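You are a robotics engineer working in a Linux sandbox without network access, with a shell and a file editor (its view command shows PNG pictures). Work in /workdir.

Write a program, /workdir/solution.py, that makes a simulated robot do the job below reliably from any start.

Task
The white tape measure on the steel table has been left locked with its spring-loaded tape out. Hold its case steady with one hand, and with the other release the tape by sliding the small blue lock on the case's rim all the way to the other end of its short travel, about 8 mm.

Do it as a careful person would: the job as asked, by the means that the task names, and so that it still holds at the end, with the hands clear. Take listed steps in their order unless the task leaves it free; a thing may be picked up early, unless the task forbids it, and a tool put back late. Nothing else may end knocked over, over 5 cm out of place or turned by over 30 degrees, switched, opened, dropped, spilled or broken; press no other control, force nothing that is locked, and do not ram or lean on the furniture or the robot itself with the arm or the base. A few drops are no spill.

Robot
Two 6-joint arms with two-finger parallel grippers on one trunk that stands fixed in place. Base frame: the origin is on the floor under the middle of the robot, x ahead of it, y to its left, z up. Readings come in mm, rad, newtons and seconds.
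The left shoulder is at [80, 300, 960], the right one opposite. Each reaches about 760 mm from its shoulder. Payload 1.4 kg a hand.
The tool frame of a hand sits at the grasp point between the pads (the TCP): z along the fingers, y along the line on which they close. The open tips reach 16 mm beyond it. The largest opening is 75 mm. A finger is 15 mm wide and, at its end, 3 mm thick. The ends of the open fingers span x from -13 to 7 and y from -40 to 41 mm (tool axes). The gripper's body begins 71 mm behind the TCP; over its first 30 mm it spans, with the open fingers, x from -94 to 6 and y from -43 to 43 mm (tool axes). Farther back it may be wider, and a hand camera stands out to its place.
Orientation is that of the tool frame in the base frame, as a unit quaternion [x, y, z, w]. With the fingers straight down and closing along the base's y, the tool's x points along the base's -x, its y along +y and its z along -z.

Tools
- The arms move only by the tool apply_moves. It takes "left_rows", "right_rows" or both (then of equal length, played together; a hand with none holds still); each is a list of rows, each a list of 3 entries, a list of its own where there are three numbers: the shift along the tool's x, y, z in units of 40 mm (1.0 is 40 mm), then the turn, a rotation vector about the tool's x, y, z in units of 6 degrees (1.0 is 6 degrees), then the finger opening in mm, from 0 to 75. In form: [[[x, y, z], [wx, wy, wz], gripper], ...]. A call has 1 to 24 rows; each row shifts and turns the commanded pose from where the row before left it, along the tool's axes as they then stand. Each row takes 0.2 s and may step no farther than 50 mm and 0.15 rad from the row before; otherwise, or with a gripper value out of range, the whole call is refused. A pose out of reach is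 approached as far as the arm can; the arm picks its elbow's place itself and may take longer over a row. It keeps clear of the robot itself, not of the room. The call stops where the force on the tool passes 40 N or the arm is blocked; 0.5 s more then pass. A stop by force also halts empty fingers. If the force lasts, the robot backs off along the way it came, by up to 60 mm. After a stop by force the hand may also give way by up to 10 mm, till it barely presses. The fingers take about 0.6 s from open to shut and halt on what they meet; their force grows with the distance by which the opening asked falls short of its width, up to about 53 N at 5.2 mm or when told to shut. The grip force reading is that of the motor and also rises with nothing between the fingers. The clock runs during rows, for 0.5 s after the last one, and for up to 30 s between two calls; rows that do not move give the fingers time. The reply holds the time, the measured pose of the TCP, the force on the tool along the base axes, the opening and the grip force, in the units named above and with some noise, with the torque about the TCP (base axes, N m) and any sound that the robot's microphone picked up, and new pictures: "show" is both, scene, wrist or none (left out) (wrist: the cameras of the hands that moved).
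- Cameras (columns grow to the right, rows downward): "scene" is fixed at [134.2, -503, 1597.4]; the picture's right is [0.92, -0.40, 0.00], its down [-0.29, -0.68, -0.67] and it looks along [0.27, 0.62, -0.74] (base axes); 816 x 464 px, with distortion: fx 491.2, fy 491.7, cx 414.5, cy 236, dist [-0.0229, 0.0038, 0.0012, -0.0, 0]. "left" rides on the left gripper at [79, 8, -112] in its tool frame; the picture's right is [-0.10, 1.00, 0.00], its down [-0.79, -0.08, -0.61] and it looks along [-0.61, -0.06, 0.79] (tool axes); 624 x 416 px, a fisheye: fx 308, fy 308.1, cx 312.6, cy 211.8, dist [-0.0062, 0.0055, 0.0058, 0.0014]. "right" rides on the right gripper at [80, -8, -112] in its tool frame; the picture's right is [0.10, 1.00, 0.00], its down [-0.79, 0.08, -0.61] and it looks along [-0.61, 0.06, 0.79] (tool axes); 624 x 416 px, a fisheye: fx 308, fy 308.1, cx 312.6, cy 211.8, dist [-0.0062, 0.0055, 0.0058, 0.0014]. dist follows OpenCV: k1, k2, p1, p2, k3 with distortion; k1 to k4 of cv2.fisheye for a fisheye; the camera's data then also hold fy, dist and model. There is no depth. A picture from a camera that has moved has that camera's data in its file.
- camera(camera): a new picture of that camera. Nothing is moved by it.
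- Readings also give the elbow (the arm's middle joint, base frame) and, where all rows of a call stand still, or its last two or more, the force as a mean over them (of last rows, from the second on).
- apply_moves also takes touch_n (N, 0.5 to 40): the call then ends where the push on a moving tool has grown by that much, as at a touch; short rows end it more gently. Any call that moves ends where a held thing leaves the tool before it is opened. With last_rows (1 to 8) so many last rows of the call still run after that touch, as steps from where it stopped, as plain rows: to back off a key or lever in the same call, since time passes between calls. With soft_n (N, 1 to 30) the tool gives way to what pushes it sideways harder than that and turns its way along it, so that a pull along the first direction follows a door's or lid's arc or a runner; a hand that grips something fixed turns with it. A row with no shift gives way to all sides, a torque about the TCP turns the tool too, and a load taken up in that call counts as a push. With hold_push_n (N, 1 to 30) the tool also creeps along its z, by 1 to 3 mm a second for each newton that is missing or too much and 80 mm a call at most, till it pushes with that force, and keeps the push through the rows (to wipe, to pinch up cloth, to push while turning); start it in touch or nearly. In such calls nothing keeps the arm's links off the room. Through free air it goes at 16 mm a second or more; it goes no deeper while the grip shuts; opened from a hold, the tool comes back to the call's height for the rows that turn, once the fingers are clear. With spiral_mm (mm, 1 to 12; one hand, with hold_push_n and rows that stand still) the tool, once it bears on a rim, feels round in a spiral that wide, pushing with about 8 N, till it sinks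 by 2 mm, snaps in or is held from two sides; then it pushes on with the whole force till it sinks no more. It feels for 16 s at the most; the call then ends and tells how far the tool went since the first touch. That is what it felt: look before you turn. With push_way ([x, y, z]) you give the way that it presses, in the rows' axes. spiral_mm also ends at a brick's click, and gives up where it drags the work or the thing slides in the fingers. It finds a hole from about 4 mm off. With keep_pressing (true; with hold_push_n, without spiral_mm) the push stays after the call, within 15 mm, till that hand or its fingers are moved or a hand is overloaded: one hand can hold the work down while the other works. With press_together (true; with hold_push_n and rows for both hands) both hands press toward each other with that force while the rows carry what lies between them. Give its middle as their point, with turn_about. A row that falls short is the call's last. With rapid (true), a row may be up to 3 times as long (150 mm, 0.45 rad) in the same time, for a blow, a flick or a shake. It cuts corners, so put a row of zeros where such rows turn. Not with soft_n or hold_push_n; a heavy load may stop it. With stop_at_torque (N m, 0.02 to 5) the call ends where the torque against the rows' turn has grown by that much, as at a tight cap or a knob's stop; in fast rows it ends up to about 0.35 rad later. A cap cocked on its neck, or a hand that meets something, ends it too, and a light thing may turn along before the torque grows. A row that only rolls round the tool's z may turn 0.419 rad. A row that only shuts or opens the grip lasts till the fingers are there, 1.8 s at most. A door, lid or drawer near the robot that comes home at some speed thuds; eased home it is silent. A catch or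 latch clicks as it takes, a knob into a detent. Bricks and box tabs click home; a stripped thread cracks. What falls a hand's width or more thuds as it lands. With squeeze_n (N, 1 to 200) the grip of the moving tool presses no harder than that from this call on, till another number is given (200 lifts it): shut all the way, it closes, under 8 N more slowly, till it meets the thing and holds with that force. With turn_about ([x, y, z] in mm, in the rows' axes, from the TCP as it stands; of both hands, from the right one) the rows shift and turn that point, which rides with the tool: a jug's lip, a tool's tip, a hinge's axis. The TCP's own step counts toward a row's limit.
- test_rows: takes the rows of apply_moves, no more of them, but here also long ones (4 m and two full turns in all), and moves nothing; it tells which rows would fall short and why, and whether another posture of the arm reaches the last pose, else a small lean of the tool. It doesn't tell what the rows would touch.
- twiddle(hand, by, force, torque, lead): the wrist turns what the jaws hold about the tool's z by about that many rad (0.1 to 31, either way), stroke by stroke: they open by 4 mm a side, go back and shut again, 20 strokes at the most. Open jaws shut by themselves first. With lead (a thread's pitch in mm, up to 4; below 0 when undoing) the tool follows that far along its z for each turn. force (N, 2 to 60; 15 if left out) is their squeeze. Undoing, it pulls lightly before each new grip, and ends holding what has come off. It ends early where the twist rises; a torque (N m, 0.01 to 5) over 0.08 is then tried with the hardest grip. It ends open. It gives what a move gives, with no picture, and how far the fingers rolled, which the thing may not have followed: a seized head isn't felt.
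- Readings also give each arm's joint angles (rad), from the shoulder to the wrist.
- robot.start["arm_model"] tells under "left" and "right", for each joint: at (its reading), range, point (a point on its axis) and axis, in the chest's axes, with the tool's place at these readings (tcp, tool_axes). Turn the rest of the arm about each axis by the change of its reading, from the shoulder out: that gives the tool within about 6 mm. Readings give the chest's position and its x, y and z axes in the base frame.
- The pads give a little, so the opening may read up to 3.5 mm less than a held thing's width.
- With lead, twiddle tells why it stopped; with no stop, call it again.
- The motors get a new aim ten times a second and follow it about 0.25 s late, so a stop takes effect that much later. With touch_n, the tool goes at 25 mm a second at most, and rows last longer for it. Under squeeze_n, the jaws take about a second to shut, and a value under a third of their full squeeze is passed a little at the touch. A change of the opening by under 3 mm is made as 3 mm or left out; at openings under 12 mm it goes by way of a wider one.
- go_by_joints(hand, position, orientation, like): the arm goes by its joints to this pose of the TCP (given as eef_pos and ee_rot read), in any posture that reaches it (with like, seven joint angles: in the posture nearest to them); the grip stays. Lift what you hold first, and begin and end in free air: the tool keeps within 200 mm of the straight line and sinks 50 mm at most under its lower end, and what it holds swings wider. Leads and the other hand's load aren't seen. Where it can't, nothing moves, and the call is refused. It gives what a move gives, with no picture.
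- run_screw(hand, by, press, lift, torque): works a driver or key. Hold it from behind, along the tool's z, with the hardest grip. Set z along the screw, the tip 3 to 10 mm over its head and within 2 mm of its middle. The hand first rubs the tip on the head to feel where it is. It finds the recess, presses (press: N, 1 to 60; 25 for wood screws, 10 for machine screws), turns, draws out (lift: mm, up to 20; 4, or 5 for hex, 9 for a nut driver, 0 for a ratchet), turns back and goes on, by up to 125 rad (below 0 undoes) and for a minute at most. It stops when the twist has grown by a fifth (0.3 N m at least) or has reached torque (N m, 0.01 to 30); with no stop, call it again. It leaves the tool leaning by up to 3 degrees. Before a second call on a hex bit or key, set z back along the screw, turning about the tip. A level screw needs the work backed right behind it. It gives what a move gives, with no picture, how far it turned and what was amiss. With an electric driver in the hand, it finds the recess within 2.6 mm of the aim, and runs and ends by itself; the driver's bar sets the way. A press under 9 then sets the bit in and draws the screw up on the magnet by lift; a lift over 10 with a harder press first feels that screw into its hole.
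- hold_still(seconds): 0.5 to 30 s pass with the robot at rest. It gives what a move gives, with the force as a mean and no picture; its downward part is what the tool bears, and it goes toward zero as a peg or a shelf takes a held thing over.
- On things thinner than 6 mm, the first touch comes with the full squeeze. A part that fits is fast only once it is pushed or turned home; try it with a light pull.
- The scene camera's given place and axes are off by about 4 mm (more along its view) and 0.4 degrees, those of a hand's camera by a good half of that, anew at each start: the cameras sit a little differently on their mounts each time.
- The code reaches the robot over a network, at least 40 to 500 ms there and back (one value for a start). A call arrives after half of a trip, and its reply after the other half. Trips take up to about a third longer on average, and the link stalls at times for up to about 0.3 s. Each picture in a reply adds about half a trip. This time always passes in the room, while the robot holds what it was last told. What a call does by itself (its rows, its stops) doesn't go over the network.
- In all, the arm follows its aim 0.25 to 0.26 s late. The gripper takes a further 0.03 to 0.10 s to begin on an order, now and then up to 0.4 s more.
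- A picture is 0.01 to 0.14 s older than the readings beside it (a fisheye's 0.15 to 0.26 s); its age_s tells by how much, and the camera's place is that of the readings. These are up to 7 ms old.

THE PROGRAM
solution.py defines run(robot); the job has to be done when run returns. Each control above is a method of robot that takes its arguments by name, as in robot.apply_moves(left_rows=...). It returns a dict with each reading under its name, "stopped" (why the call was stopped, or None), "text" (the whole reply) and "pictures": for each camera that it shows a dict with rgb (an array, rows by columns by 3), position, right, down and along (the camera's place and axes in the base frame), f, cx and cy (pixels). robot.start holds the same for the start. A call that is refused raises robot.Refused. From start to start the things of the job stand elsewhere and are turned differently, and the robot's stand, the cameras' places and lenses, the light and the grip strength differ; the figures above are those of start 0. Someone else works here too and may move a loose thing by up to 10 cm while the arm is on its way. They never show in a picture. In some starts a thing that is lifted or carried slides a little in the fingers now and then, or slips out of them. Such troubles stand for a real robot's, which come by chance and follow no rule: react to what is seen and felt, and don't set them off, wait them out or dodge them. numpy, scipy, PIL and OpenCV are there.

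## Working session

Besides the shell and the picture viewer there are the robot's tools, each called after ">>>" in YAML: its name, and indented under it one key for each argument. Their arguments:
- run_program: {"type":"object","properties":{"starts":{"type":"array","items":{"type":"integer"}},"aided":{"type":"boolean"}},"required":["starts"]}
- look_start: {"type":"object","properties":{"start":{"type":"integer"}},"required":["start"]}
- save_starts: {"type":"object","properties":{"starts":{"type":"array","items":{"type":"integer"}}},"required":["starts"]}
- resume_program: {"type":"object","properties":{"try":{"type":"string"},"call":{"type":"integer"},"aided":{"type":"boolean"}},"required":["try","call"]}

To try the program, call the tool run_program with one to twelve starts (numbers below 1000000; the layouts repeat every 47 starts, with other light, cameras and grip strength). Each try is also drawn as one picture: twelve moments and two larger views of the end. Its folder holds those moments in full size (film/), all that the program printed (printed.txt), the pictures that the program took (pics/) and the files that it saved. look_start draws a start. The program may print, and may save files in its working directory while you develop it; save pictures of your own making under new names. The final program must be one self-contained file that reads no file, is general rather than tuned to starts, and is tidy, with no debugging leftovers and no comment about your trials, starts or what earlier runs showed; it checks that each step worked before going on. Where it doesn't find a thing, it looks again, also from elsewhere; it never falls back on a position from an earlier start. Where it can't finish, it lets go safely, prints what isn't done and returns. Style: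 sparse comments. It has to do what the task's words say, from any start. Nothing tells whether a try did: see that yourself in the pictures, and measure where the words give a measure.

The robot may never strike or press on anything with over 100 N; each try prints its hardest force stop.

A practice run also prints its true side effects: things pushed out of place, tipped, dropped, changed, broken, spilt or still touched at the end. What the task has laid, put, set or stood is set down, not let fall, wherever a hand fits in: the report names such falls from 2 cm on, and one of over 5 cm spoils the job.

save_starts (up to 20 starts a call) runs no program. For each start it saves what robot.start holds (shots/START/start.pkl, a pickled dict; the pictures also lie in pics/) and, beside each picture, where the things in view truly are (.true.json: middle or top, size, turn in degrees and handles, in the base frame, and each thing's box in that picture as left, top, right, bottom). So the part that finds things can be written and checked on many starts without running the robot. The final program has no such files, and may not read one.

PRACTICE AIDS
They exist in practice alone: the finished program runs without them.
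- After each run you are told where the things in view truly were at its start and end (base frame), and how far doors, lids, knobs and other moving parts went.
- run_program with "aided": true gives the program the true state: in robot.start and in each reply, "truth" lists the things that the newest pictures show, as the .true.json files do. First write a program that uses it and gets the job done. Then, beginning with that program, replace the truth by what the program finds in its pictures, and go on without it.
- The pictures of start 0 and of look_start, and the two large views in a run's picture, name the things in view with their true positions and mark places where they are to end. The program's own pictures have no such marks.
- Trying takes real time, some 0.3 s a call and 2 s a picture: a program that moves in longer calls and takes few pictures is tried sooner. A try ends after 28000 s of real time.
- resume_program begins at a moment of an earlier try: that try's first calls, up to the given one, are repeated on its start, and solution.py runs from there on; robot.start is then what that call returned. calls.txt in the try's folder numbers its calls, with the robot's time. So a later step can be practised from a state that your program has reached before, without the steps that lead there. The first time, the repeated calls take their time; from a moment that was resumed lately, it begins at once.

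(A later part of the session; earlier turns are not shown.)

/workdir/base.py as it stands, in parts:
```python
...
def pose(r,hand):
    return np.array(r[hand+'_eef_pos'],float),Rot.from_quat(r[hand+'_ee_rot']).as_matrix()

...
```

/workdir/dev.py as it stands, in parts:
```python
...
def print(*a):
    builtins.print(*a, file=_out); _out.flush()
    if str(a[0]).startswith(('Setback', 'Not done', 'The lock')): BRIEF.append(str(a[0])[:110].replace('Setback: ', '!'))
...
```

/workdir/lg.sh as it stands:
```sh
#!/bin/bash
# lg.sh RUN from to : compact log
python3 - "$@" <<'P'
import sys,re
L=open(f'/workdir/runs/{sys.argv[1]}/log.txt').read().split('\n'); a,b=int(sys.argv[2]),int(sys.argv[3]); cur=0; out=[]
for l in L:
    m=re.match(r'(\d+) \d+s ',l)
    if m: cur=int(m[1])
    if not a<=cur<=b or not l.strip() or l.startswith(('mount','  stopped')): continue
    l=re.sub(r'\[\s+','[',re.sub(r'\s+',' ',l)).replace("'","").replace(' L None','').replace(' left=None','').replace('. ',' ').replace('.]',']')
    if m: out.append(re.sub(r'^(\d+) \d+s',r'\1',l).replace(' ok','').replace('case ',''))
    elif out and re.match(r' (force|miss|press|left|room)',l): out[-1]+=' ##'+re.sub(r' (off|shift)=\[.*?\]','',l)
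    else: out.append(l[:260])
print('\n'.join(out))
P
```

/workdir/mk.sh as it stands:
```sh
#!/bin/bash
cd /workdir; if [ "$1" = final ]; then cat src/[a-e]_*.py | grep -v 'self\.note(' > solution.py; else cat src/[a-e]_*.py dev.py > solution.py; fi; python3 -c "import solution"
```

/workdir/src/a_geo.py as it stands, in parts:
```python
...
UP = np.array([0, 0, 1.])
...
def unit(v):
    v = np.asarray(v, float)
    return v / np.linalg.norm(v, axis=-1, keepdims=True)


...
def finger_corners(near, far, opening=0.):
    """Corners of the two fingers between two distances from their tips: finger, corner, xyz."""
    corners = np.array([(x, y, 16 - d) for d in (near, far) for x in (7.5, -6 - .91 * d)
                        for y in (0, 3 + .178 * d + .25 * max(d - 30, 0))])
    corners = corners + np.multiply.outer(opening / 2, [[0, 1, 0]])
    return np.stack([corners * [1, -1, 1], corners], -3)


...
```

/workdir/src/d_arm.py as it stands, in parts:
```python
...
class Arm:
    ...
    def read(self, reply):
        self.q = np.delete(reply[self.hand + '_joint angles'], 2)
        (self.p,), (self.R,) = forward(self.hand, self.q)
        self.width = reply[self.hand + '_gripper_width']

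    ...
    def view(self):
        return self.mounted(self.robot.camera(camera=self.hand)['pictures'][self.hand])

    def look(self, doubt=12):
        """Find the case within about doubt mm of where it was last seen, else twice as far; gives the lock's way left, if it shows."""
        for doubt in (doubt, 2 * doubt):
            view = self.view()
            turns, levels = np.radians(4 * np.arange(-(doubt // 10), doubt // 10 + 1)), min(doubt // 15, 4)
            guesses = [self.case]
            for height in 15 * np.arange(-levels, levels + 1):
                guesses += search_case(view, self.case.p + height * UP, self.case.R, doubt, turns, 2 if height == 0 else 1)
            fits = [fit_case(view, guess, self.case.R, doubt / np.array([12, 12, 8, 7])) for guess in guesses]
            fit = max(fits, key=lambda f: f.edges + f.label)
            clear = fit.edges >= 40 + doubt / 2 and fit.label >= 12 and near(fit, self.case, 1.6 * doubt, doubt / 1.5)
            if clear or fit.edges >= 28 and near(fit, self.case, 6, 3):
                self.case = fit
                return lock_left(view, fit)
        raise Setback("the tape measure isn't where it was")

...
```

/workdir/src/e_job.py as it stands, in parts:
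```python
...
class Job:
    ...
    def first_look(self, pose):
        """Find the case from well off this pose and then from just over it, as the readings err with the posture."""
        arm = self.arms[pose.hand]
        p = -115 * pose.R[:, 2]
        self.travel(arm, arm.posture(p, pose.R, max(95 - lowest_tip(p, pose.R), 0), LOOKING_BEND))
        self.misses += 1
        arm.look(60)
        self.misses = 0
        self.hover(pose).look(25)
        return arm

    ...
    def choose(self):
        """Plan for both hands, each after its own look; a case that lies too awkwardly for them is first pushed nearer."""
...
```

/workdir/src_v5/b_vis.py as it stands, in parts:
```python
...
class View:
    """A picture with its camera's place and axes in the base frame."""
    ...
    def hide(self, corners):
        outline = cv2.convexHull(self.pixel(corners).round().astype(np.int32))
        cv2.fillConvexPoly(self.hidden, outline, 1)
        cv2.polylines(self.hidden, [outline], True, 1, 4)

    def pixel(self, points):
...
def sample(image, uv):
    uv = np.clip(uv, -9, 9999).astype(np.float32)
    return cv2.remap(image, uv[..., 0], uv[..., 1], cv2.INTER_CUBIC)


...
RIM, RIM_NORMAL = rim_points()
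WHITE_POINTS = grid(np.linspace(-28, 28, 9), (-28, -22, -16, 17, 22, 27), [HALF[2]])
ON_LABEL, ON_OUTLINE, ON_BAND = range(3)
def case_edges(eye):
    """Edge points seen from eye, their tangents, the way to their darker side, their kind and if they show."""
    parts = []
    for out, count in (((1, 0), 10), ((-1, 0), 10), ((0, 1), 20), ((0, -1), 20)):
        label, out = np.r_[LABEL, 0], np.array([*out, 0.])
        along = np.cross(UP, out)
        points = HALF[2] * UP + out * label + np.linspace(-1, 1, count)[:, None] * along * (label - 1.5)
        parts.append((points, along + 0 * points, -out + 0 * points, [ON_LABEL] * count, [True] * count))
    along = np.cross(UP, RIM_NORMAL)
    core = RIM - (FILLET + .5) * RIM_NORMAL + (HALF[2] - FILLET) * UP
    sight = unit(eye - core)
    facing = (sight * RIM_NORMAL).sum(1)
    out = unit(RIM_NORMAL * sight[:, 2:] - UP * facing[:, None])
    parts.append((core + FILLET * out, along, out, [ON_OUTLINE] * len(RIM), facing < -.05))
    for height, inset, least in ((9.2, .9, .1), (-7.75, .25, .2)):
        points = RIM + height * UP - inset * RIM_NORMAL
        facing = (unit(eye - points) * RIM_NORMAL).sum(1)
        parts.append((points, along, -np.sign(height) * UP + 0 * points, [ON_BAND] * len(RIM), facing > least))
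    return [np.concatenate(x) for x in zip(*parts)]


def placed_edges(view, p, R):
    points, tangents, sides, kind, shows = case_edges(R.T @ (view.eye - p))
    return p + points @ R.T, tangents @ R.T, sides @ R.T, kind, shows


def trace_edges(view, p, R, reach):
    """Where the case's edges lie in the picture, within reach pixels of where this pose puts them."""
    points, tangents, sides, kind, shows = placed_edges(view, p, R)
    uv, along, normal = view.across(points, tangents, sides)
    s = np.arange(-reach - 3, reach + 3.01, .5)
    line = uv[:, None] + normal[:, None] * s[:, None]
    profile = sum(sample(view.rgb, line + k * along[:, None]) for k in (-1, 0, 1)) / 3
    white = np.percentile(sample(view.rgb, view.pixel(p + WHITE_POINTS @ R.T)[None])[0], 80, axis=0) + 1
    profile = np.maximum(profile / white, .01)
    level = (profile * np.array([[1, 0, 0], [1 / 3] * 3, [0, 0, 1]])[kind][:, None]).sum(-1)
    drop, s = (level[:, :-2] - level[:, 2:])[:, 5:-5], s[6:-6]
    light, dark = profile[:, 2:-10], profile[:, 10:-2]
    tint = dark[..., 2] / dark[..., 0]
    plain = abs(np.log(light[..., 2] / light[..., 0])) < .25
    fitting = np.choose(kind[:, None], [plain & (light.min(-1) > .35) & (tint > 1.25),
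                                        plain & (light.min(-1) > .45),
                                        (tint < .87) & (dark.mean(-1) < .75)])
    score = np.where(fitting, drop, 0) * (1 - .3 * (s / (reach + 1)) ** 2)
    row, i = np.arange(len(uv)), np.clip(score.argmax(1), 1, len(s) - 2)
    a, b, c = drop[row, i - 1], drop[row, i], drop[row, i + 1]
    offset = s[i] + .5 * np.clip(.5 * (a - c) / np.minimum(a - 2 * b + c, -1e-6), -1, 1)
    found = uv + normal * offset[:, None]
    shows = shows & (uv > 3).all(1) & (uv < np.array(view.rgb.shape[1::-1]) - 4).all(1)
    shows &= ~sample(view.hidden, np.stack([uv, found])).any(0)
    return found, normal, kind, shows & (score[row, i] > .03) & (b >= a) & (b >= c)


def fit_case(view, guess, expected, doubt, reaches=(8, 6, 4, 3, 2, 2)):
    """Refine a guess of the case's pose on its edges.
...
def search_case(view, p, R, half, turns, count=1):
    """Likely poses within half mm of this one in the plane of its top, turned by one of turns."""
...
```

>>> run_program:
  starts: [60,61,63,64,66,67,69,70,71,73,74,55]
  aided: true

```text
start 60: the program ran to its end; ended at 170 s after 146 calls; force stops 0; side effects: none; picture: runs/026_start60/film.png
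truly, at the start (base frame, mm): second tape measure middle [534.0, 101.0, 885.0], turned 65.0 degrees; second tape lock slider middle [502.0, 132.0, 885.0], slid to 8.0 (shut 0.0, open 8.0); second tape hook middle [613.0, 188.0, 885.0], slid to 90.5 (shut 0.0, open 275.0); second fourth tape length middle [583.0, 129.0, 885.0], slid to 35.5 (shut 0.0, open 220.0)
truly, at the end (base frame, mm): second tape measure middle [534.0, 101.0, 885.0], turned 65.0 degrees; second tape lock slider middle [499.0, 124.0, 885.0], slid to 0.0 (shut 0.0, open 8.0); second tape hook middle [575.0, 106.0, 885.0], slid to -0.0 (shut 0.0, open 275.0)
truly, parts that move: second tape lock slider slides from 0 (shut) to 8 (open) mm: 8 at the start, -0 to 8 on the way, 0 at the end; second tape hook slides from 0 (shut) to 275 (open) mm: 90.5 at the start, -0 to 90.5 on the way, -0 at the end; second fourth tape length slides from 0 (shut) to 220 (open) mm: 35.5 at the start, -0 to 35.5 on the way, -0 at the end
N9 looks 18 miss [-0.6, -1.6, 0.3] w25/26: 5>2.8 5>6.0 5>8.2 5>8.2 6>8.3 L=0.0 The lock is at the other end and the tape is released.

start 61: the program ran to its end; ended at 161 s after 163 calls; force stops 0; side effects: none; picture: runs/026_start61/film.png
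truly, at the start (base frame, mm): second tape measure middle [471.0, -89.0, 885.0], turned -99.0 degrees; second tape lock slider middle [510.0, -109.0, 885.0], slid to 8.0 (shut 0.0, open 8.0); second tape hook middle [420.0, -195.0, 885.0], slid to 90.5 (shut 0.0, open 275.0); second fourth tape length middle [432.0, -130.0, 885.0], slid to 35.5 (shut 0.0, open 220.0); second first tape length middle [437.0, -95.0, 885.0], slid to -0.0 (shut 0.0, open 55.0)
truly, at the end (base frame, mm): second tape measure middle [471.0, -89.0, 885.0], turned -99.0 degrees; second tape lock slider middle [511.0, -101.0, 885.0], slid to 0.0 (shut 0.0, open 8.0); second tape hook middle [433.0, -106.0, 885.0], slid to -0.0 (shut 0.0, open 275.0)
truly, parts that move: second tape lock slider slides from 0 (shut) to 8 (open) mm: 8 at the start, -0 to 8 on the way, 0 at the end; second tape hook slides from 0 (shut) to 275 (open) mm: 90.5 at the start, -0 to 90.5 on the way, -0 at the end; second fourth tape length slides from 0 (shut) to 220 (open) mm: 35.5 at the start, -0 to 35.5 on the way, -0 at the end; second first tape length slides from 0 (shut) to 55 (open) mm: -0 at the start, -0 to -0 on the way, -0 at the end
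N13 looks 19 miss [-0.6, -0.1, -0.9] w29/28: 6>1.2 6>1.4 7>5.3 7>7.9 7>8.1 8>8.1 L=-0.5 The lock is at the other end and the tape is released.

start 63: the program ran to its end; ended at 405 s after 292 calls; force stops 0; side effects: none; picture: runs/026_start63/film.png
truly, at the start (base frame, mm): second tape measure middle [572.0, 105.0, 885.0], turned 119.0 degrees; second tape lock slider middle [528.0, 97.0, 885.0], slid to 8.0 (shut 0.0, open 8.0); second tape hook middle [548.0, 220.0, 885.0], slid to 90.5 (shut 0.0, open 275.0); second fourth tape length middle [578.0, 161.0, 885.0], slid to 35.5 (shut 0.0, open 220.0)
truly, at the end (base frame, mm): second tape measure middle [571.0, 104.0, 885.0], turned 123.0 degrees; second tape lock slider middle [532.0, 86.0, 885.0], slid to 0.6 (shut 0.0, open 8.0); second tape hook middle [588.0, 141.0, 885.0], slid to -0.0 (shut 0.0, open 275.0)
truly, parts that move: second tape lock slider slides from 0 (shut) to 8 (open) mm: 8 at the start, 0.6 to 8 on the way, 0.6 at the end; second tape hook slides from 0 (shut) to 275 (open) mm: 90.5 at the start, -0 to 90.5 on the way, -0 at the end; second fourth tape length slides from 0 (shut) to 220 (open) mm: 35.5 at the start, -0 to 35.5 on the way, -0 at the end
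N15 looks 17 miss [-0.2, -0.5, 0.4] w25/26: 3>0.8 4>1.0 5>1.5 6>1.8 7>5.0 !the tape measure isn't where it was. L=1.75 N8 looks 42 miss [0.5, -0.4, -1.5] w25/26: 7>0.9 8>1.0 9>1.2 L=0.5 The lock is at the other end and the tape is released.

start 64: the program ran to its end; ended at 159 s after 162 calls; force stops 0; side effects: none; picture: runs/026_start64/film.png
truly, at the start (base frame, mm): second tape measure middle [540.0, -17.0, 885.0], turned -155.0 degrees; second tape lock slider middle [545.0, -61.0, 885.0], slid to 8.0 (shut 0.0, open 8.0); second tape hook middle [423.0, -33.0, 885.0], slid to 90.5 (shut 0.0, open 275.0); second fourth tape length middle [484.0, -7.0, 885.0], slid to 35.5 (shut 0.0, open 220.0); second first tape length middle [516.0, 8.0, 885.0], slid to -0.0 (shut 0.0, open 55.0)
truly, at the end (base frame, mm): second tape measure middle [540.0, -17.0, 885.0], turned -155.0 degrees; second tape lock slider middle [552.0, -58.0, 885.0], slid to 0.0 (shut 0.0, open 8.0); second tape hook middle [505.0, 5.0, 885.0], slid to -0.0 (shut 0.0, open 275.0)
truly, parts that move: second tape lock slider slides from 0 (shut) to 8 (open) mm: 8 at the start, 0 to 8 on the way, 0 at the end; second tape hook slides from 0 (shut) to 275 (open) mm: 90.5 at the start, -0 to 90.5 on the way, -0 at the end; second fourth tape length slides from 0 (shut) to 220 (open) mm: 35.5 at the start, -0 to 35.5 on the way, -0 at the end; second first tape length slides from 0 (shut) to 55 (open) mm: -0 at the start, -0 to -0 on the way, -0 at the end
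N14 looks 17 miss [-1.2, -0.4, -3.0] w28/27: 8>1.1 9>4.4 9>8.1 9>8.3 10>8.2 L=-0.25 The lock is at the other end and the tape is released.

start 66: the program ran to its end; ended at 209 s after 162 calls; force stops 0; side effects: none; picture: runs/026_start66/film.png
truly, at the start (base frame, mm): second tape measure middle [520.0, -52.0, 885.0], turned -146.0 degrees; second tape lock slider middle [532.0, -95.0, 885.0], slid to 8.0 (shut 0.0, open 8.0); second tape hook middle [408.0, -87.0, 885.0], slid to 90.5 (shut 0.0, open 275.0); second fourth tape length middle [463.0, -51.0, 885.0], slid to 35.5 (shut 0.0, open 220.0); second first tape length middle [492.0, -31.0, 885.0], slid to -0.0 (shut 0.0, open 55.0)
truly, at the end (base frame, mm): second tape measure middle [520.0, -52.0, 885.0], turned -146.0 degrees; second tape lock slider middle [539.0, -90.0, 885.0], slid to 0.0 (shut 0.0, open 8.0); second tape hook middle [482.0, -36.0, 885.0], slid to -0.0 (shut 0.0, open 275.0)
truly, parts that move: second tape lock slider slides from 0 (shut) to 8 (open) mm: 8 at the start, -0 to 8 on the way, 0 at the end; second tape hook slides from 0 (shut) to 275 (open) mm: 90.5 at the start, -0 to 90.5 on the way, -0 at the end; second fourth tape length slides from 0 (shut) to 220 (open) mm: 35.5 at the start, -0 to 35.5 on the way, -0 at the end; second first tape length slides from 0 (shut) to 55 (open) mm: -0 at the start, -0 to -0 on the way, -0 at the end
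N13 looks 17 miss [-1.2, -0.0, -2.4] w28/27: 8>3.3 8>6.2 8>8.3 8>8.3 9>8.4 L=-0.25 The lock is at the other end and the tape is released.

start 67: the program ran to its end; ended at 343 s after 239 calls; force stops 0; side effects: none; picture: runs/026_start67/film.png
truly, at the start (base frame, mm): second tape measure middle [609.0, 156.0, 885.0], turned 99.0 degrees; second tape lock slider middle [565.0, 163.0, 885.0], slid to 8.0 (shut 0.0, open 8.0); second tape hook middle [625.0, 273.0, 885.0], slid to 90.5 (shut 0.0, open 275.0)
truly, at the end (base frame, mm): second tape measure middle [587.0, 122.0, 885.0], turned 114.0 degrees; second tape lock slider middle [546.0, 111.0, 885.0], slid to 0.0 (shut 0.0, open 8.0)
truly, parts that move: second tape lock slider slides from 0 (shut) to 8 (open) mm: 8 at the start, -0 to 8 on the way, 0 at the end; second tape hook slides from 0 (shut) to 275 (open) mm: 90.5 at the start, -0 to 90.5 on the way, -0 at the end; second fourth tape length slides from 0 (shut) to 220 (open) mm: 35.5 at the start, -0 to 35.5 on the way, -0 at the end
NUDGE N7 looks 31 miss [-0.5, -1.3, 0.1] w26/27: 6>1.6 6>2.0 7>6.0 7>6.0 8>6.2 9>6.2 10>6.5 L=0.0 The lock is at the other end and the tape is released.

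start 69: the program ran to its end; ended at 177 s after 166 calls; force stops 0; side effects: none; picture: runs/026_start69/film.png
truly, at the start (base frame, mm): second tape measure middle [499.0, 84.0, 885.0], turned -159.0 degrees; second tape lock slider middle [501.0, 40.0, 885.0], slid to 8.0 (shut 0.0, open 8.0); second first tape length middle [477.0, 111.0, 885.0], slid to -0.0 (shut 0.0, open 55.0); second fourth tape length middle [444.0, 97.0, 885.0], slid to 35.5 (shut 0.0, open 220.0); second tape hook middle [382.0, 75.0, 885.0], slid to 90.5 (shut 0.0, open 275.0)
truly, at the end (base frame, mm): second tape measure middle [499.0, 84.0, 885.0], turned -159.0 degrees; second tape lock slider middle [508.0, 43.0, 885.0], slid to 0.0 (shut 0.0, open 8.0); second tape hook middle [465.0, 108.0, 885.0], slid to -0.0 (shut 0.0, open 275.0)
truly, parts that move: second tape lock slider slides from 0 (shut) to 8 (open) mm: 8 at the start, -0 to 8 on the way, 0 at the end; second first tape length slides from 0 (shut) to 55 (open) mm: -0 at the start, -0 to -0 on the way, -0 at the end; second fourth tape length slides from 0 (shut) to 220 (open) mm: 35.5 at the start, -0 to 35.5 on the way, -0 at the end; second tape hook slides from 0 (shut) to 275 (open) mm: 90.5 at the start, -0 to 90.5 on the way, -0 at the end
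N19 looks 20 miss [-1.4, -0.1, 0.6] w27/27: 5>1.2 5>1.3 6>3.6 6>6.4 6>6.4 7>6.6 8>6.7 L=0.0 The lock is at the other end and the tape is released.

start 70: the program ran to its end; ended at 80 s after 54 calls; force stops 0; side effects: none; picture: runs/026_start70/film.png
truly, at the start (base frame, mm): second tape measure middle [601.0, 121.0, 885.0], turned 40.0 degrees; second fourth tape length middle [657.0, 126.0, 885.0], slid to 35.5 (shut 0.0, open 220.0); second tape hook middle [709.0, 167.0, 885.0], slid to 90.5 (shut 0.0, open 275.0)
truly, at the end (base frame, mm): second tape measure middle [601.0, 121.0, 885.0], turned 40.0 degrees; second tape lock slider middle [585.0, 162.0, 885.0], slid to 8.0 (shut 0.0, open 8.0); second fourth tape length middle [657.0, 126.0, 885.0], slid to 35.5 (shut 0.0, open 220.0); second tape hook middle [709.0, 167.0, 885.0], slid to 90.5 (shut 0.0, open 275.0)
truly, parts that move: second fourth tape length slides from 0 (shut) to 220 (open) mm: 35.5 at the start, 35.5 to 35.5 on the way, 35.5 at the end; second tape hook slides from 0 (shut) to 275 (open) mm: 90.5 at the start, 90.5 to 90.5 on the way, 90.5 at the end; second tape lock slider slides from 0 (shut) to 8 (open) mm: 8 at the start, 8 to 8 on the way, 8 at the end
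!the tape measure isn't where it was. !the tape measure isn't where it was. !the tape measure isn't where it was. Not done: the lock isn't known to be at its stop; it may have 8 mm to go.

start 71: the program ran to its end; ended at 191 s after 171 calls; force stops 0; side effects: none; picture: runs/026_start71/film.png
truly, at the start (base frame, mm): second tape measure middle [588.0, 194.0, 885.0], turned -165.0 degrees; second tape lock slider middle [585.0, 150.0, 885.0], slid to 8.0 (shut 0.0, open 8.0); second tape hook middle [470.0, 198.0, 885.0], slid to 90.5 (shut 0.0, open 275.0); second fourth tape length middle [535.0, 213.0, 885.0], slid to 35.5 (shut 0.0, open 220.0)
truly, at the end (base frame, mm): second tape measure middle [588.0, 194.0, 885.0], turned -164.0 degrees; second tape lock slider middle [594.0, 152.0, 885.0], slid to 0.0 (shut 0.0, open 8.0); second tape hook middle [557.0, 221.0, 885.0], slid to -0.0 (shut 0.0, open 275.0)
truly, parts that move: second tape lock slider slides from 0 (shut) to 8 (open) mm: 8 at the start, -0 to 8 on the way, 0 at the end; second tape hook slides from 0 (shut) to 275 (open) mm: 90.5 at the start, -0 to 90.5 on the way, -0 at the end; second fourth tape length slides from 0 (shut) to 220 (open) mm: 35.5 at the start, -0 to 35.5 on the way, -0 at the end; second first tape length slides from 0 (shut) to 55 (open) mm: -0 at the start, -0 to -0 on the way, -0 at the end
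N15 looks 19 miss [-0.2, 0.3, -1.3] w27/26: 4>0.8 5>1.0 6>1.0 7>1.6 8>3.0 8>4.7 8>6.5 8>8.3 8>8.0 9>8.2 L=0.0 The lock is at the other end and the tape is released.

start 73: the program ran to its end; ended at 403 s after 321 calls; force stops 0; side effects: none; picture: runs/026_start73/film.png
truly, at the start (base frame, mm): second tape measure middle [620.0, 31.0, 885.0], turned 66.0 degrees; second tape lock slider middle [587.0, 61.0, 885.0], slid to 8.0 (shut 0.0, open 8.0); second tape hook middle [697.0, 120.0, 885.0], slid to 90.5 (shut 0.0, open 275.0); second fourth tape length middle [668.0, 60.0, 885.0], slid to 35.5 (shut 0.0, open 220.0)
truly, at the end (base frame, mm): second tape measure middle [620.0, 31.0, 885.0], turned 66.0 degrees; second tape lock slider middle [588.0, 61.0, 885.0], slid to 7.9 (shut 0.0, open 8.0); second tape hook middle [697.0, 119.0, 885.0], slid to 89.2 (shut 0.0, open 275.0); second fourth tape length middle [668.0, 59.0, 885.0], slid to 34.2 (shut 0.0, open 220.0)
truly, parts that move: second tape lock slider slides from 0 (shut) to 8 (open) mm: 8 at the start, 7.9 to 8 on the way, 7.9 at the end; second tape hook slides from 0 (shut) to 275 (open) mm: 90.5 at the start, 89.2 to 90.5 on the way, 89.2 at the end; second fourth tape length slides from 0 (shut) to 220 (open) mm: 35.5 at the start, 34.2 to 35.5 on the way, 34.2 at the end
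!the tape measure isn't where it was. L=8.25 !the tape measure isn't where it was. L=8.0 !the tape measure isn't where it was. L=8.25 Not done: the lock isn't known to be at its stop; it may have 8 mm to go.

start 74: the program ran to its end; ended at 175 s after 162 calls; force stops 0; side effects: none; picture: runs/026_start74/film.png
truly, at the start (base frame, mm): second tape measure middle [541.0, 277.0, 885.0], turned -49.0 degrees; second tape lock slider middle [582.0, 294.0, 885.0], slid to 8.0 (shut 0.0, open 8.0)
truly, at the end (base frame, mm): second tape measure middle [537.0, 280.0, 885.0], turned -45.0 degrees; second tape lock slider middle [571.0, 306.0, 885.0], slid to 0.0 (shut 0.0, open 8.0)
truly, parts that move: second tape lock slider slides from 0 (shut) to 8 (open) mm: 8 at the start, -0 to 8 on the way, 0 at the end; second fourth tape length slides from 0 (shut) to 220 (open) mm: 35.5 at the start, -0 to 35.5 on the way, -0 at the end; second tape hook slides from 0 (shut) to 275 (open) mm: 90.5 at the start, -0 to 90.5 on the way, -0 at the end
N5 looks 17 miss [1.1, 1.4, -0.8] w29/28: 7>1.2 8>3.0 8>4.6 8>8.4 8>8.4 9>8.2 L=0.25 The lock is at the other end and the tape is released.

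start 55: the program ran to its end; ended at 200 s after 159 calls; force stops 0; side effects: none; picture: runs/026_start55/film.png
truly, at the start (base frame, mm): second tape measure middle [518.0, 9.0, 885.0], turned -148.0 degrees; second tape lock slider middle [528.0, -34.0, 885.0], slid to 8.0 (shut 0.0, open 8.0); second tape hook middle [404.0, -21.0, 885.0], slid to 90.5 (shut 0.0, open 275.0); second first tape length middle [491.0, 31.0, 885.0], slid to -0.0 (shut 0.0, open 55.0); second fourth tape length middle [461.0, 12.0, 885.0], slid to 35.5 (shut 0.0, open 220.0)
truly, at the end (base frame, mm): second tape measure middle [518.0, 9.0, 885.0], turned -148.0 degrees; second tape lock slider middle [535.0, -30.0, 885.0], slid to 0.0 (shut 0.0, open 8.0); second tape hook middle [481.0, 26.0, 885.0], slid to -0.0 (shut 0.0, open 275.0)
truly, parts that move: second tape lock slider slides from 0 (shut) to 8 (open) mm: 8 at the start, -0 to 8 on the way, 0 at the end; second tape hook slides from 0 (shut) to 275 (open) mm: 90.5 at the start, -0 to 90.5 on the way, -0 at the end; second first tape length slides from 0 (shut) to 55 (open) mm: -0 at the start, -0 to -0 on the way, -0 at the end; second fourth tape length slides from 0 (shut) to 220 (open) mm: 35.5 at the start, -0 to 35.5 on the way, -0 at the end
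N15 looks 16 miss [-1.1, 0.5, -2.1] w28/28: 7>1.6 7>1.8 8>4.4 8>8.1 8>8.1 9>8.1 L=0.0 The lock is at the other end and the tape is released.
```

```bash
cd /workdir && ./lg.sh 026_start70 0 6; echo; ./lg.sh 026_start73 8 18; echo; ./lg.sh 026_start63 20 26; cat sheet.py ov.py
```

```text
 cost=4.2
0 l first_look FAIL 114 6 [592.2 123.4 872.5] 40.9 tilt [7.3 -0.4] tip [12.9 62.9 104.2] F [-2 1 0] | [601.0, 121.0] 40.0 lock 8.0
Setback: the tape measure isnt where it was.
 cost=4.2
1 l first_look FAIL 111 7 [591.7 123.4 872.6] 41.1 tilt [7.3 -0 ] tip [12.8 63.9 105.3] F [-0 2 1] | [601.0, 121.0] 40.0 lock 8.0
Setback: the tape measure isnt where it was.
 cost=4.2
2 l first_look FAIL 115 6 [591.4 123.5 870.1] 40.6 tilt [7.2 -0.1] tip [14.8 63.5 103.6] F [-3 4 -2] | [601.0, 121.0] 40.0 lock 8.0
Setback: the tape measure isnt where it was.
Not done: the lock isnt known to be at its stop; it may have 8 mm to go.

8 r hold 87 26 [621.8 26 879.6] 69.1 tilt [0.5 1.5] tip [-18.3 10.7 22.3] F [-1 2 4] L 8.0 | [620.0, 31.0] 66.0 lock 8.0 ## press=4.0 miss=[-0.2 -0.5 -1.5] lag=33.3
9 r hold 88 26 [621.5 25.3 877.4] 68.9 tilt [0.7 1.8] tip [-18.2 10.4 22.2] F [-2 3 7] L 7.75 | [620.0, 31.0] 66.0 lock 8.0 ## press=8.5 miss=[-0.1 -0.7 -1.6] lag=71.3
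10 r hold 89 25 [621.3 25.2 877.9] 68.9 tilt [0.7 1.8] tip [-18.2 10.4 22.1] F [3 -3 8] L 8.0 | [620.0, 31.0] 66.0 lock 8.0 ## press=8.3 miss=[-0.1 -0.7 -1.6] lag=72.1
11 l pinch 86 38 [619 31.4 880.5] 64.6 tilt [1.8 -0.1] tip [17.5 40.1 70.1] F [0 7 -2] L 8.25 | [620.0, 31.0] 66.0 lock 8.0
 slide left {cost: 0.9, p: [16.09, 54.82, 10.3], q: [0.35, 0.8, 1.16, 0.55, 1.35, 0.06], opening: 36.35, overlap: 5.08} z [-0.16 -0.62 -0.77] x [-0.12 0.78 -0.61]
12 l pinch 83 37 [618.7 31.5 880.8] 64.4 tilt [1.9 -0.2] tip [14.7 40.3 69.9] F [1 -3 1] L 8.0 | [620.0, 31.0] 66.0 lock 8.0
13 l pinch 59 22 [619.1 31.7 879.7] 65.0 tilt [1.8 -0.1] tip [19.2 58.5 36.4] F [-0 1 -0] L 8.25 | [620.0, 31.0] 66.0 lock 8.0
14 l pinch 36 12 [619.6 30.8 879.4] 64.4 tilt [1.7 0.2] tip [16.5 62.6 13 ] F [-1 8 -2] L 8.0 | [620.0, 31.0] 66.0 lock 8.0
15 l pinch 28 4 [621.7 31.4 880.9] 64.0 tilt [1.5 0.1] tip [12.5 45.2 -0.3] F [1 3 1] L 7.5 | [620.0, 31.0] 66.0 lock 8.0
16 l pinch FAIL 0 0 [621.7 31.4 880.9] 64.0 tilt [1.5 0.1] tip [11.2 45.2 -2.9] F [-0 -2 2] | [620.0, 31.0] 66.0 lock 7.9
Setback: the tape measure isnt where it was.
17 l see_lock 105 58 [621.1 33.4 877.1] 65.1 tilt [2.2 -0.9] tip [-12.3 80.4 77.5] F [2 5 -0] L 8.25 | [620.0, 31.0] 66.0 lock 7.9
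 cost=5.0
18 l first_look 104 47 [619.3 33.2 877.2] 64.9 tilt [2.1 -0.6] tip [-22.9 64.1 108 ] F [2 6 -3] L 8.0 | [620.0, 31.0] 66.0 lock 7.9

20 r slide 39 9 [571.5 106.2 893 ] 114.2 tilt [0 -2.3] tip [13.4 44.9 -1.1] F [5 -5 3] L 6.0 | [572.0, 104.0] 120.0 lock 7.5 ## force=4.0 weight=0.0 gone=1.0 lag=27.2 width=24.6
21 r slide 35 7 [571.3 105.7 892.8] 113.7 tilt [0.1 -2.1] tip [12.9 44.7 -1.2] F [6 -5 3] L 5.5 | [572.0, 104.0] 120.0 lock 7.3 ## force=5.0 weight=1.6 gone=1.5 lag=41.0 width=24.6
22 r slide 37 9 [571.1 104.6 891.1] 114.0 tilt [0.1 -1.8] tip [12.6 44.1 -1.2] F [7 -5 6] L 5.0 | [572.0, 104.0] 120.0 lock 7.1 ## force=6.0 weight=4.1 gone=1.8 lag=61.3 width=24.6
23 r slide 31 5 [571.3 104.9 891.1] 113.8 tilt [0.2 -1.9] tip [9.5 44.5 -1.2] F [7 -3 6] L 2.0 | [572.0, 104.0] 120.0 lock 4.0 ## force=7.0 weight=4.8 gone=5.0 lag=70.2 width=24.4
24 r slide FAIL 31 0 [600.5 111.6 884.9] 114.8 tilt [-4.3 -4.9] tip [7.1 43.8 -1.2] F [7 -4 7] | [572.0, 104.0] 120.0 lock 2.4
Setback: the tape measure isnt where it was.
25 l see_lock 146 54 [576.1 95 898 ] 120.5 tilt [-2.4 3.5] tip [49.1 68.7 72.6] F [4 2 -0] L 1.75 | [573.0, 104.0] 120.0 lock 2.0
 cost=5.4
26 l first_look 151 57 [570.6 102.9 902.8] 119.9 tilt [-2.3 0.9] tip [89 -2.4 106.7] F [1 3 -0] | [573.0, 104.0] 120.0 lock 2.0
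import pickle,sys
from PIL import Image, ImageDraw
for f in ('a_geo','b_vis'): exec(open(f'src/{f}.py').read())
def view_of(e):
    v=View(e['lens']); v.eye,v.axes=e['eye'],e['axes']; return v
if __name__=='__main__':
    L=pickle.load(open(f'runs/{sys.argv[1]}/log.pkl','rb')); ids=[int(a) for a in sys.argv[2:]]
    W=4 if len(ids)>4 else 2; S=1500//W if W==4 else 600
    im=Image.new('RGB',(W*S,S*((len(ids)+W-1)//W)))
        e=L[i]; v=view_of(e); p,R=e['fit']
        c=v.pixel(p+R@[5,25,5]); h=min(200,308*65/np.linalg.norm(v.eye-p))
        t=Image.fromarray(e['lens']['rgb']).transform((S,S),Image.EXTENT,(c[0]-h,c[1]-h,c[0]+h,c[1]+h),Image.BICUBIC)
        ImageDraw.Draw(t).text((4,4),f"{i} {e['hand']} {e['tag']}",fill=(255,0,0))
        im.paste(t,(k%W*S,k//W*S))
    im.save('view/sheet.png')
import pickle,sys
from PIL import Image, ImageDraw
for f in ('a_geo','b_vis'): exec(open(f'src/{f}.py').read())
L=pickle.load(open(f'runs/{sys.argv[1]}/log.pkl','rb')); ids=[int(a) for a in sys.argv[2:]]
im=Image.new('RGB',(2*624,416*((len(ids)+1)//2)))
    e=L[i]; v=View(e['lens']); v.eye,v.axes=e['eye'],e['axes']
    t=Image.fromarray(e['lens']['rgb']); d=ImageDraw.Draw(t)
    for (p,R),c in ((e['prior'],(255,255,0)),(e['fit'],(255,0,0))):
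        pts,_,_,_,shows=placed_edges(v,p,R)
        for u in v.pixel(pts)[shows]: d.point(tuple(u),fill=c)
    d.text((4,4),f"{i} {e['hand']} {e['tag']}",fill=(255,0,0))
    im.paste(t,(k%2*624,k//2*416))
im.save('view/sheet.png')
```

```bash
cd /workdir && cat > ov2.py <<'E'
# ov2.py RUN:id ... : crops with fit overlay
import pickle,sys
from PIL import Image, ImageDraw
for f in ('a_geo','b_vis'): exec(open(f'src/{f}.py').read())
ids=[a.split(':') for a in sys.argv[1:]]; W=min(3,len(ids)); S=500
im=Image.new('RGB',(W*S,S*((len(ids)+W-1)//W)))
for k,(r,i) in enumerate(ids):
    e=pickle.load(open(f'runs/{r}/log.pkl','rb'))[int(i)]; v=View(e['lens']); v.eye,v.axes=e['eye'],e['axes']
    p,R=e['fit'] if e['ok'] or 'look' in e['tag'] else e['prior']
    c=v.pixel(p+R@[0,8,8]); h=min(200,308*70/np.linalg.norm(v.eye-p))
    t=Image.fromarray(e['lens']['rgb']).transform((S,S),Image.EXTENT,(c[0]-h+.5,c[1]-h+.5,c[0]+h+.5,c[1]+h+.5),Image.BICUBIC); d=ImageDraw.Draw(t)
    pts,_,_,_,shows=placed_edges(v,p,R)
    for u in ((v.pixel(pts)-c+h)*S/2/h)[shows]: d.ellipse((u[0]-1,u[1]-1,u[0]+1,u[1]+1),fill=(255,0,0))
    d.text((4,4),f"{r} {i} {e['hand']} {e['tag']}",fill=(255,0,0))
    im.paste(t,(k%W*S,k//W*S))
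im.save('view/sheet.png')
E
python3 ov2.py 026_start70:0 026_start73:14 026_start73:15 026_start73:16 026_start63:23 026_start63:24
```

```text
(no output)
```

View /workdir/view/sheet.png

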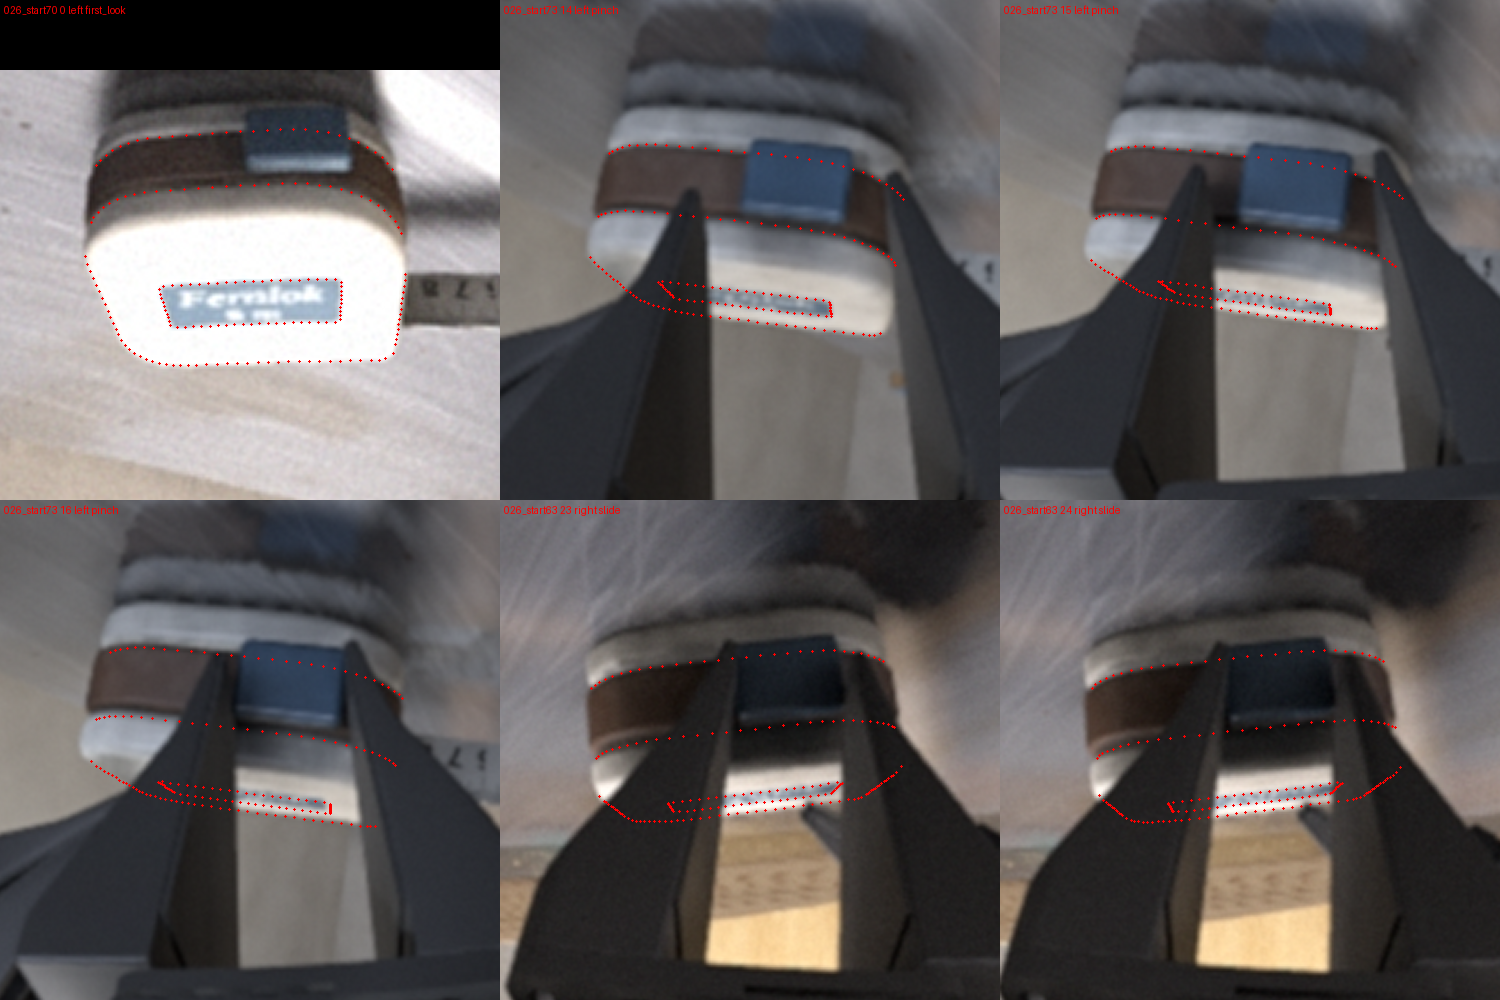

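```bash
cd /workdir && cat > t27.py <<'E'
# silhouette calibration
import pickle,glob
for f in ('a_geo','b_vis'): exec(open(f'src/{f}.py').read())
np.set_printoptions(precision=2,suppress=True,linewidth=200)
out=[]
for f in sorted(glob.glob('runs/02[56]*/log.pkl')):
    for e in pickle.load(open(f,'rb')):
        if not e['ok'] or e['tag'] not in('first_look','see_lock','check','hold','pinch'): continue
        v=View(e['lens']); v.eye,v.axes=e['eye'],e['axes']; p,R=e['fit']
        for fi in finger_corners(0,50,e['width']): v.hide(e['p']+fi@e['R'].T)
        if trace_edges(v,p,R,2)[3].sum()<110: continue
        eye=R.T@(v.eye-p)
        if np.hypot(*eye[:2])<.7*eye[2]: continue
        az=np.cross(unit(eye*[1,1,0]),unit((RIM-eye)*[1,1,0]))[:,2]
        for i in (az.argmin(),az.argmax()):
            pts=RIM[i]+np.linspace(-5,6,6)[:,None]*UP; s=np.arange(-3,3.01,.1)
            uv=v.pixel(p+(pts[:,None]+s[:,None]*RIM_NORMAL[i])@R.T)
            if sample(v.hidden,uv).any() or uv.min()<3 or uv[...,1].max()>412: continue
            pr=sample(v.rgb[...,2],uv).mean(0); d=pr[6:]-pr[:-6]
            if d.max()>8: out.append((i,s[3:-3][d.argmax()],d.max()))
out=np.array(out)
for lo,hi in ((0,16),(26,38),(49,61),(79,82)):
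    m=(out[:,0]>=lo)&(out[:,0]<hi); print(lo,m.sum(),np.percentile(out[m,1],[10,25,50,75,90]) if m.any() else '')
E
python3 t27.py
```

```text
0 104 [0.4  0.5  0.7  0.8  1.07]
26 99 [0.1 0.3 0.5 0.7 0.9]
49 83 [0.3  0.45 0.5  0.7  0.7 ]
79 77 [0.4 0.5 0.6 0.8 0.9]
```

```bash
cd /workdir && cp src/b_vis.py /tmp/b_old.py && python3 - <<'E'
def sub(f, a, b):
    s=open(f).read(); assert s.count(a)==1, (f,a); open(f,'w').write(s.replace(a,b))
B='src/b_vis.py'
sub(B,"""    return [np.concatenate(x) for x in zip(*parts)]
""","""    bearing = np.cross(eye, unit((RIM - eye) * [1, 1, 0]))[:, 2]
    for i in (bearing.argmin(), bearing.argmax()):
        points = RIM[i] + .55 * RIM_NORMAL[i] + np.linspace(-6, 7, 7)[:, None] * UP
        parts.append((points, UP + 0 * points, -RIM_NORMAL[i] + 0 * points, [ON_BAND] * 7, [np.hypot(*eye[:2]) > .7 * eye[2]] * 7))
    return [np.concatenate(x) for x in zip(*parts)]
""")
sub(B,"""    tint = dark[..., 2] / dark[..., 0]
    plain = abs(np.log(light[..., 2] / light[..., 0])) < .25
    fitting = np.choose(kind[:, None], [plain & (light.min(-1) > .35) & (tint > 1.25),
                                        plain & (light.min(-1) > .45),
                                        (tint < .87) & (dark.mean(-1) < .75)])
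""","""    tint, cast = dark[..., 2] / dark[..., 0], light[..., 2] / light[..., 0]
    plain = abs(np.log(cast)) < .25
    fitting = np.choose(kind[:, None], [plain & (light.min(-1) > .35) & (tint > 1.1 * cast),
                                        plain & (light.min(-1) > .45),
                                        (tint < .89 * np.maximum(cast, 1)) & (dark.mean(-1) < .75)])
""")
sub(B,"""    white = np.percentile(sample(view.rgb, view.pixel(p + WHITE_POINTS @ R.T)[None])[0], 80, axis=0) + 1
""","""    top = view.pixel(p + WHITE_POINTS @ R.T)[None]
    bare = sample(view.hidden, top)[0] == 0
    white = np.percentile(sample(view.rgb, top)[0, bare | ~bare.any()], 80, axis=0) + 1
""")
E
cat > t28.py <<'E'
# regression: old vs new vision on all logged looks
import pickle,glob,sys
from multiprocessing import Pool
import numpy as np
from types import SimpleNamespace as NS
np.set_printoptions(precision=1,suppress=True,linewidth=200)
def load(b):
    g={}; exec(open('src/a_geo.py').read()+open(b).read(),g); return NS(**g)
O,N=load(sys.argv[1]),load('src/b_vis.py')
def fit(M,e,shift=0):
    v=M.View(e['lens']); v.eye,v.axes=e['eye'],e['axes']
    for fi in M.finger_corners(0,50,e['width']): v.hide(e['p']+fi@e['R'].T)
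    p,R=e['prior']; c=NS(p=p+shift,R=R)
    doubt=12
    if e['tag'] in('first_look','check','see_lock'): c=NS(p=e['fit'][0]+shift,R=e['fit'][1]); R=c.R
    G=[c]+M.search_case(v,c.p,R,doubt,np.radians([-4,0,4]),2)
    return max((M.fit_case(v,g,R,doubt/np.array([12,12,8,7])) for g in G),key=lambda f:f.edges+f.label)
def one(f):
    out=[]
    for i,e in enumerate(pickle.load(open(f,'rb'))):
        a,b=fit(O,e),fit(N,e); z=fit(N,e,np.array([[45,30,0],[-20,-40,0],[0,90,0]])[i%3])
        out.append((f.split('/')[1],i,e['tag'],a.edges,a.label,b.edges,b.label,a.R.T@(b.p-a.p),z.edges,z.label,np.linalg.norm(z.p-b.p)))
    return out
with Pool(2) as P: R=sum(P.map(one,sorted(glob.glob(sys.argv[2]+'/log.pkl'))),[])
pickle.dump(R,open('/tmp/reg.pkl','wb'))
print(len(R),'old pct',np.percentile([r[3] for r in R],[0,1,5,25,50]),'new',np.percentile([r[5] for r in R],[0,1,5,25,50]))
print('diff pct',np.percentile([abs(r[7]) for r in R],[50,90,99],axis=0).tolist())
F=[r for r in R if r[10]>8]; print('false edges',np.percentile([r[8] for r in F],[50,90,99,100]),'label',np.percentile([r[9] for r in F],[50,90,99,100]))
for r in R:
    if r[5]<40 or np.linalg.norm(r[7])>2.5 or r[5]<r[3]-8: print(*r[:8])
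E
time OMP_NUM_THREADS=1 python3 t28.py /tmp/b_old.py 'runs/02[56]*'
```

```text
855 old pct [  0.   29.1  39.   87.  107. ] new [  0.   49.5  61.   97.  121. ]
diff pct [[0.0270033920504366, 0.025112473037310696, 0.03210166934734788], [0.1405392005256889, 0.2811020911164614, 0.16313347048983565], [0.5429032416656207, 1.6638669801691353, 1.2362443691985774]]
false edges [ 0. 26. 45. 52.] label [ 0.  8. 19. 24.]
025_start55 13 pinch 61 19 70 35 [0.  9.3 2. ]
025_start55 14 pinch 64 17 71 32 [ 0.2 10.7  2.3]
025_start55 16 pinch 41 8 47 0 [-2.5  6.2 -2. ]
025_start55 17 withdraw 62 20 75 35 [0.3 8.6 1.8]
025_start55 33 pinch 58 26 69 40 [-0.7  7.5  1.7]
025_start55 34 pinch 46 23 63 37 [-0.6  8.1  1.3]
025_start55 35 pinch 28 0 55 0 [ 0.3 -3.3 -0.1]
025_start55 36 withdraw 64 29 73 42 [-0.6  6.3  1.4]
025_start56 10 pinch 0 0 0 0 [0. 0. 0.]
025_start56 51 first_look 19 0 20 1 [ 8.5 -0.8  0.1]
real	1m56.250s
user	3m33.909s
sys	0m0.314s
```

```bash
cd /workdir && python3 - <<'E'
import pickle,numpy as np
R=[r for r in pickle.load(open('/tmp/reg.pkl','rb')) if r[0]!='025_start55']
for t in sorted({r[2] for r in R}):
    print(t,sorted(r[5] for r in R if r[2]==t)[:10],'label',sorted(r[6] for r in R if r[2]==t)[:10])
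print(sorted([(r[8],r[9],round(r[10])) for r in R if r[10]>8])[-14:])
E
```

```text
check [113, 128, 132, 135, 137, 138, 141, 144, 144, 148] label [50, 52, 54, 56, 56, 56, 57, 58, 58, 58]
first_look [20, 75, 91, 96, 102, 104, 108, 111, 113, 114] label [1, 29, 34, 37, 38, 38, 43, 47, 51, 51]
hold [77, 82, 83, 83, 83, 84, 91, 91, 92, 93] label [0, 0, 0, 14, 15, 15, 18, 18, 19, 19]
nudge [78, 95, 97, 101, 102, 103, 104, 104, 106, 106] label [43, 50, 54, 55, 57, 57, 58, 58, 58, 58]
pinch [0, 47, 48, 49, 51, 56, 56, 60, 61, 61] label [0, 1, 3, 7, 10, 11, 11, 12, 13, 14]
see_lock [118, 119, 120, 127, 133, 137, 144, 159, 160, 163] label [55, 55, 56, 56, 57, 58, 58, 58, 59, 59]
slide [47, 48, 48, 50, 51, 54, 55, 55, 56, 56] label [10, 10, 11, 11, 12, 12, 12, 12, 12, 12]
withdraw [59, 79, 105, 109, 109, 118, 121, 123, 126, 127] label [22, 31, 40, 40, 45, 45, 50, 52, 56, 57]
[(43, 14, 30), (44, 13, 80), (44, 17, 29), (44, 17, 30), (45, 13, 96), (45, 15, 17), (46, 17, 30), (46, 18, 30), (47, 13, 56), (48, 23, 95), (49, 21, 29), (51, 19, 20), (51, 22, 18), (52, 20, 11)]
```

```bash
cd /workdir && python3 - <<'E'
def sub(f, a, b):
    s=open(f).read(); assert s.count(a)==1, (f,a); open(f,'w').write(s.replace(a,b))
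sub('src/d_arm.py',"fit.edges >= 40 + doubt / 2 and","fit.edges >= 56 + doubt / 5 and")
sub('src/d_arm.py',"fit.edges >= 28 and near","fit.edges >= 34 and near")
sub('src/e_job.py',"p = -115 * pose.R[:, 2]","p = -(115 + 30 * (self.misses % 3)) * pose.R[:, 2]")
E
./mk.sh
```

```text
(no output)
```

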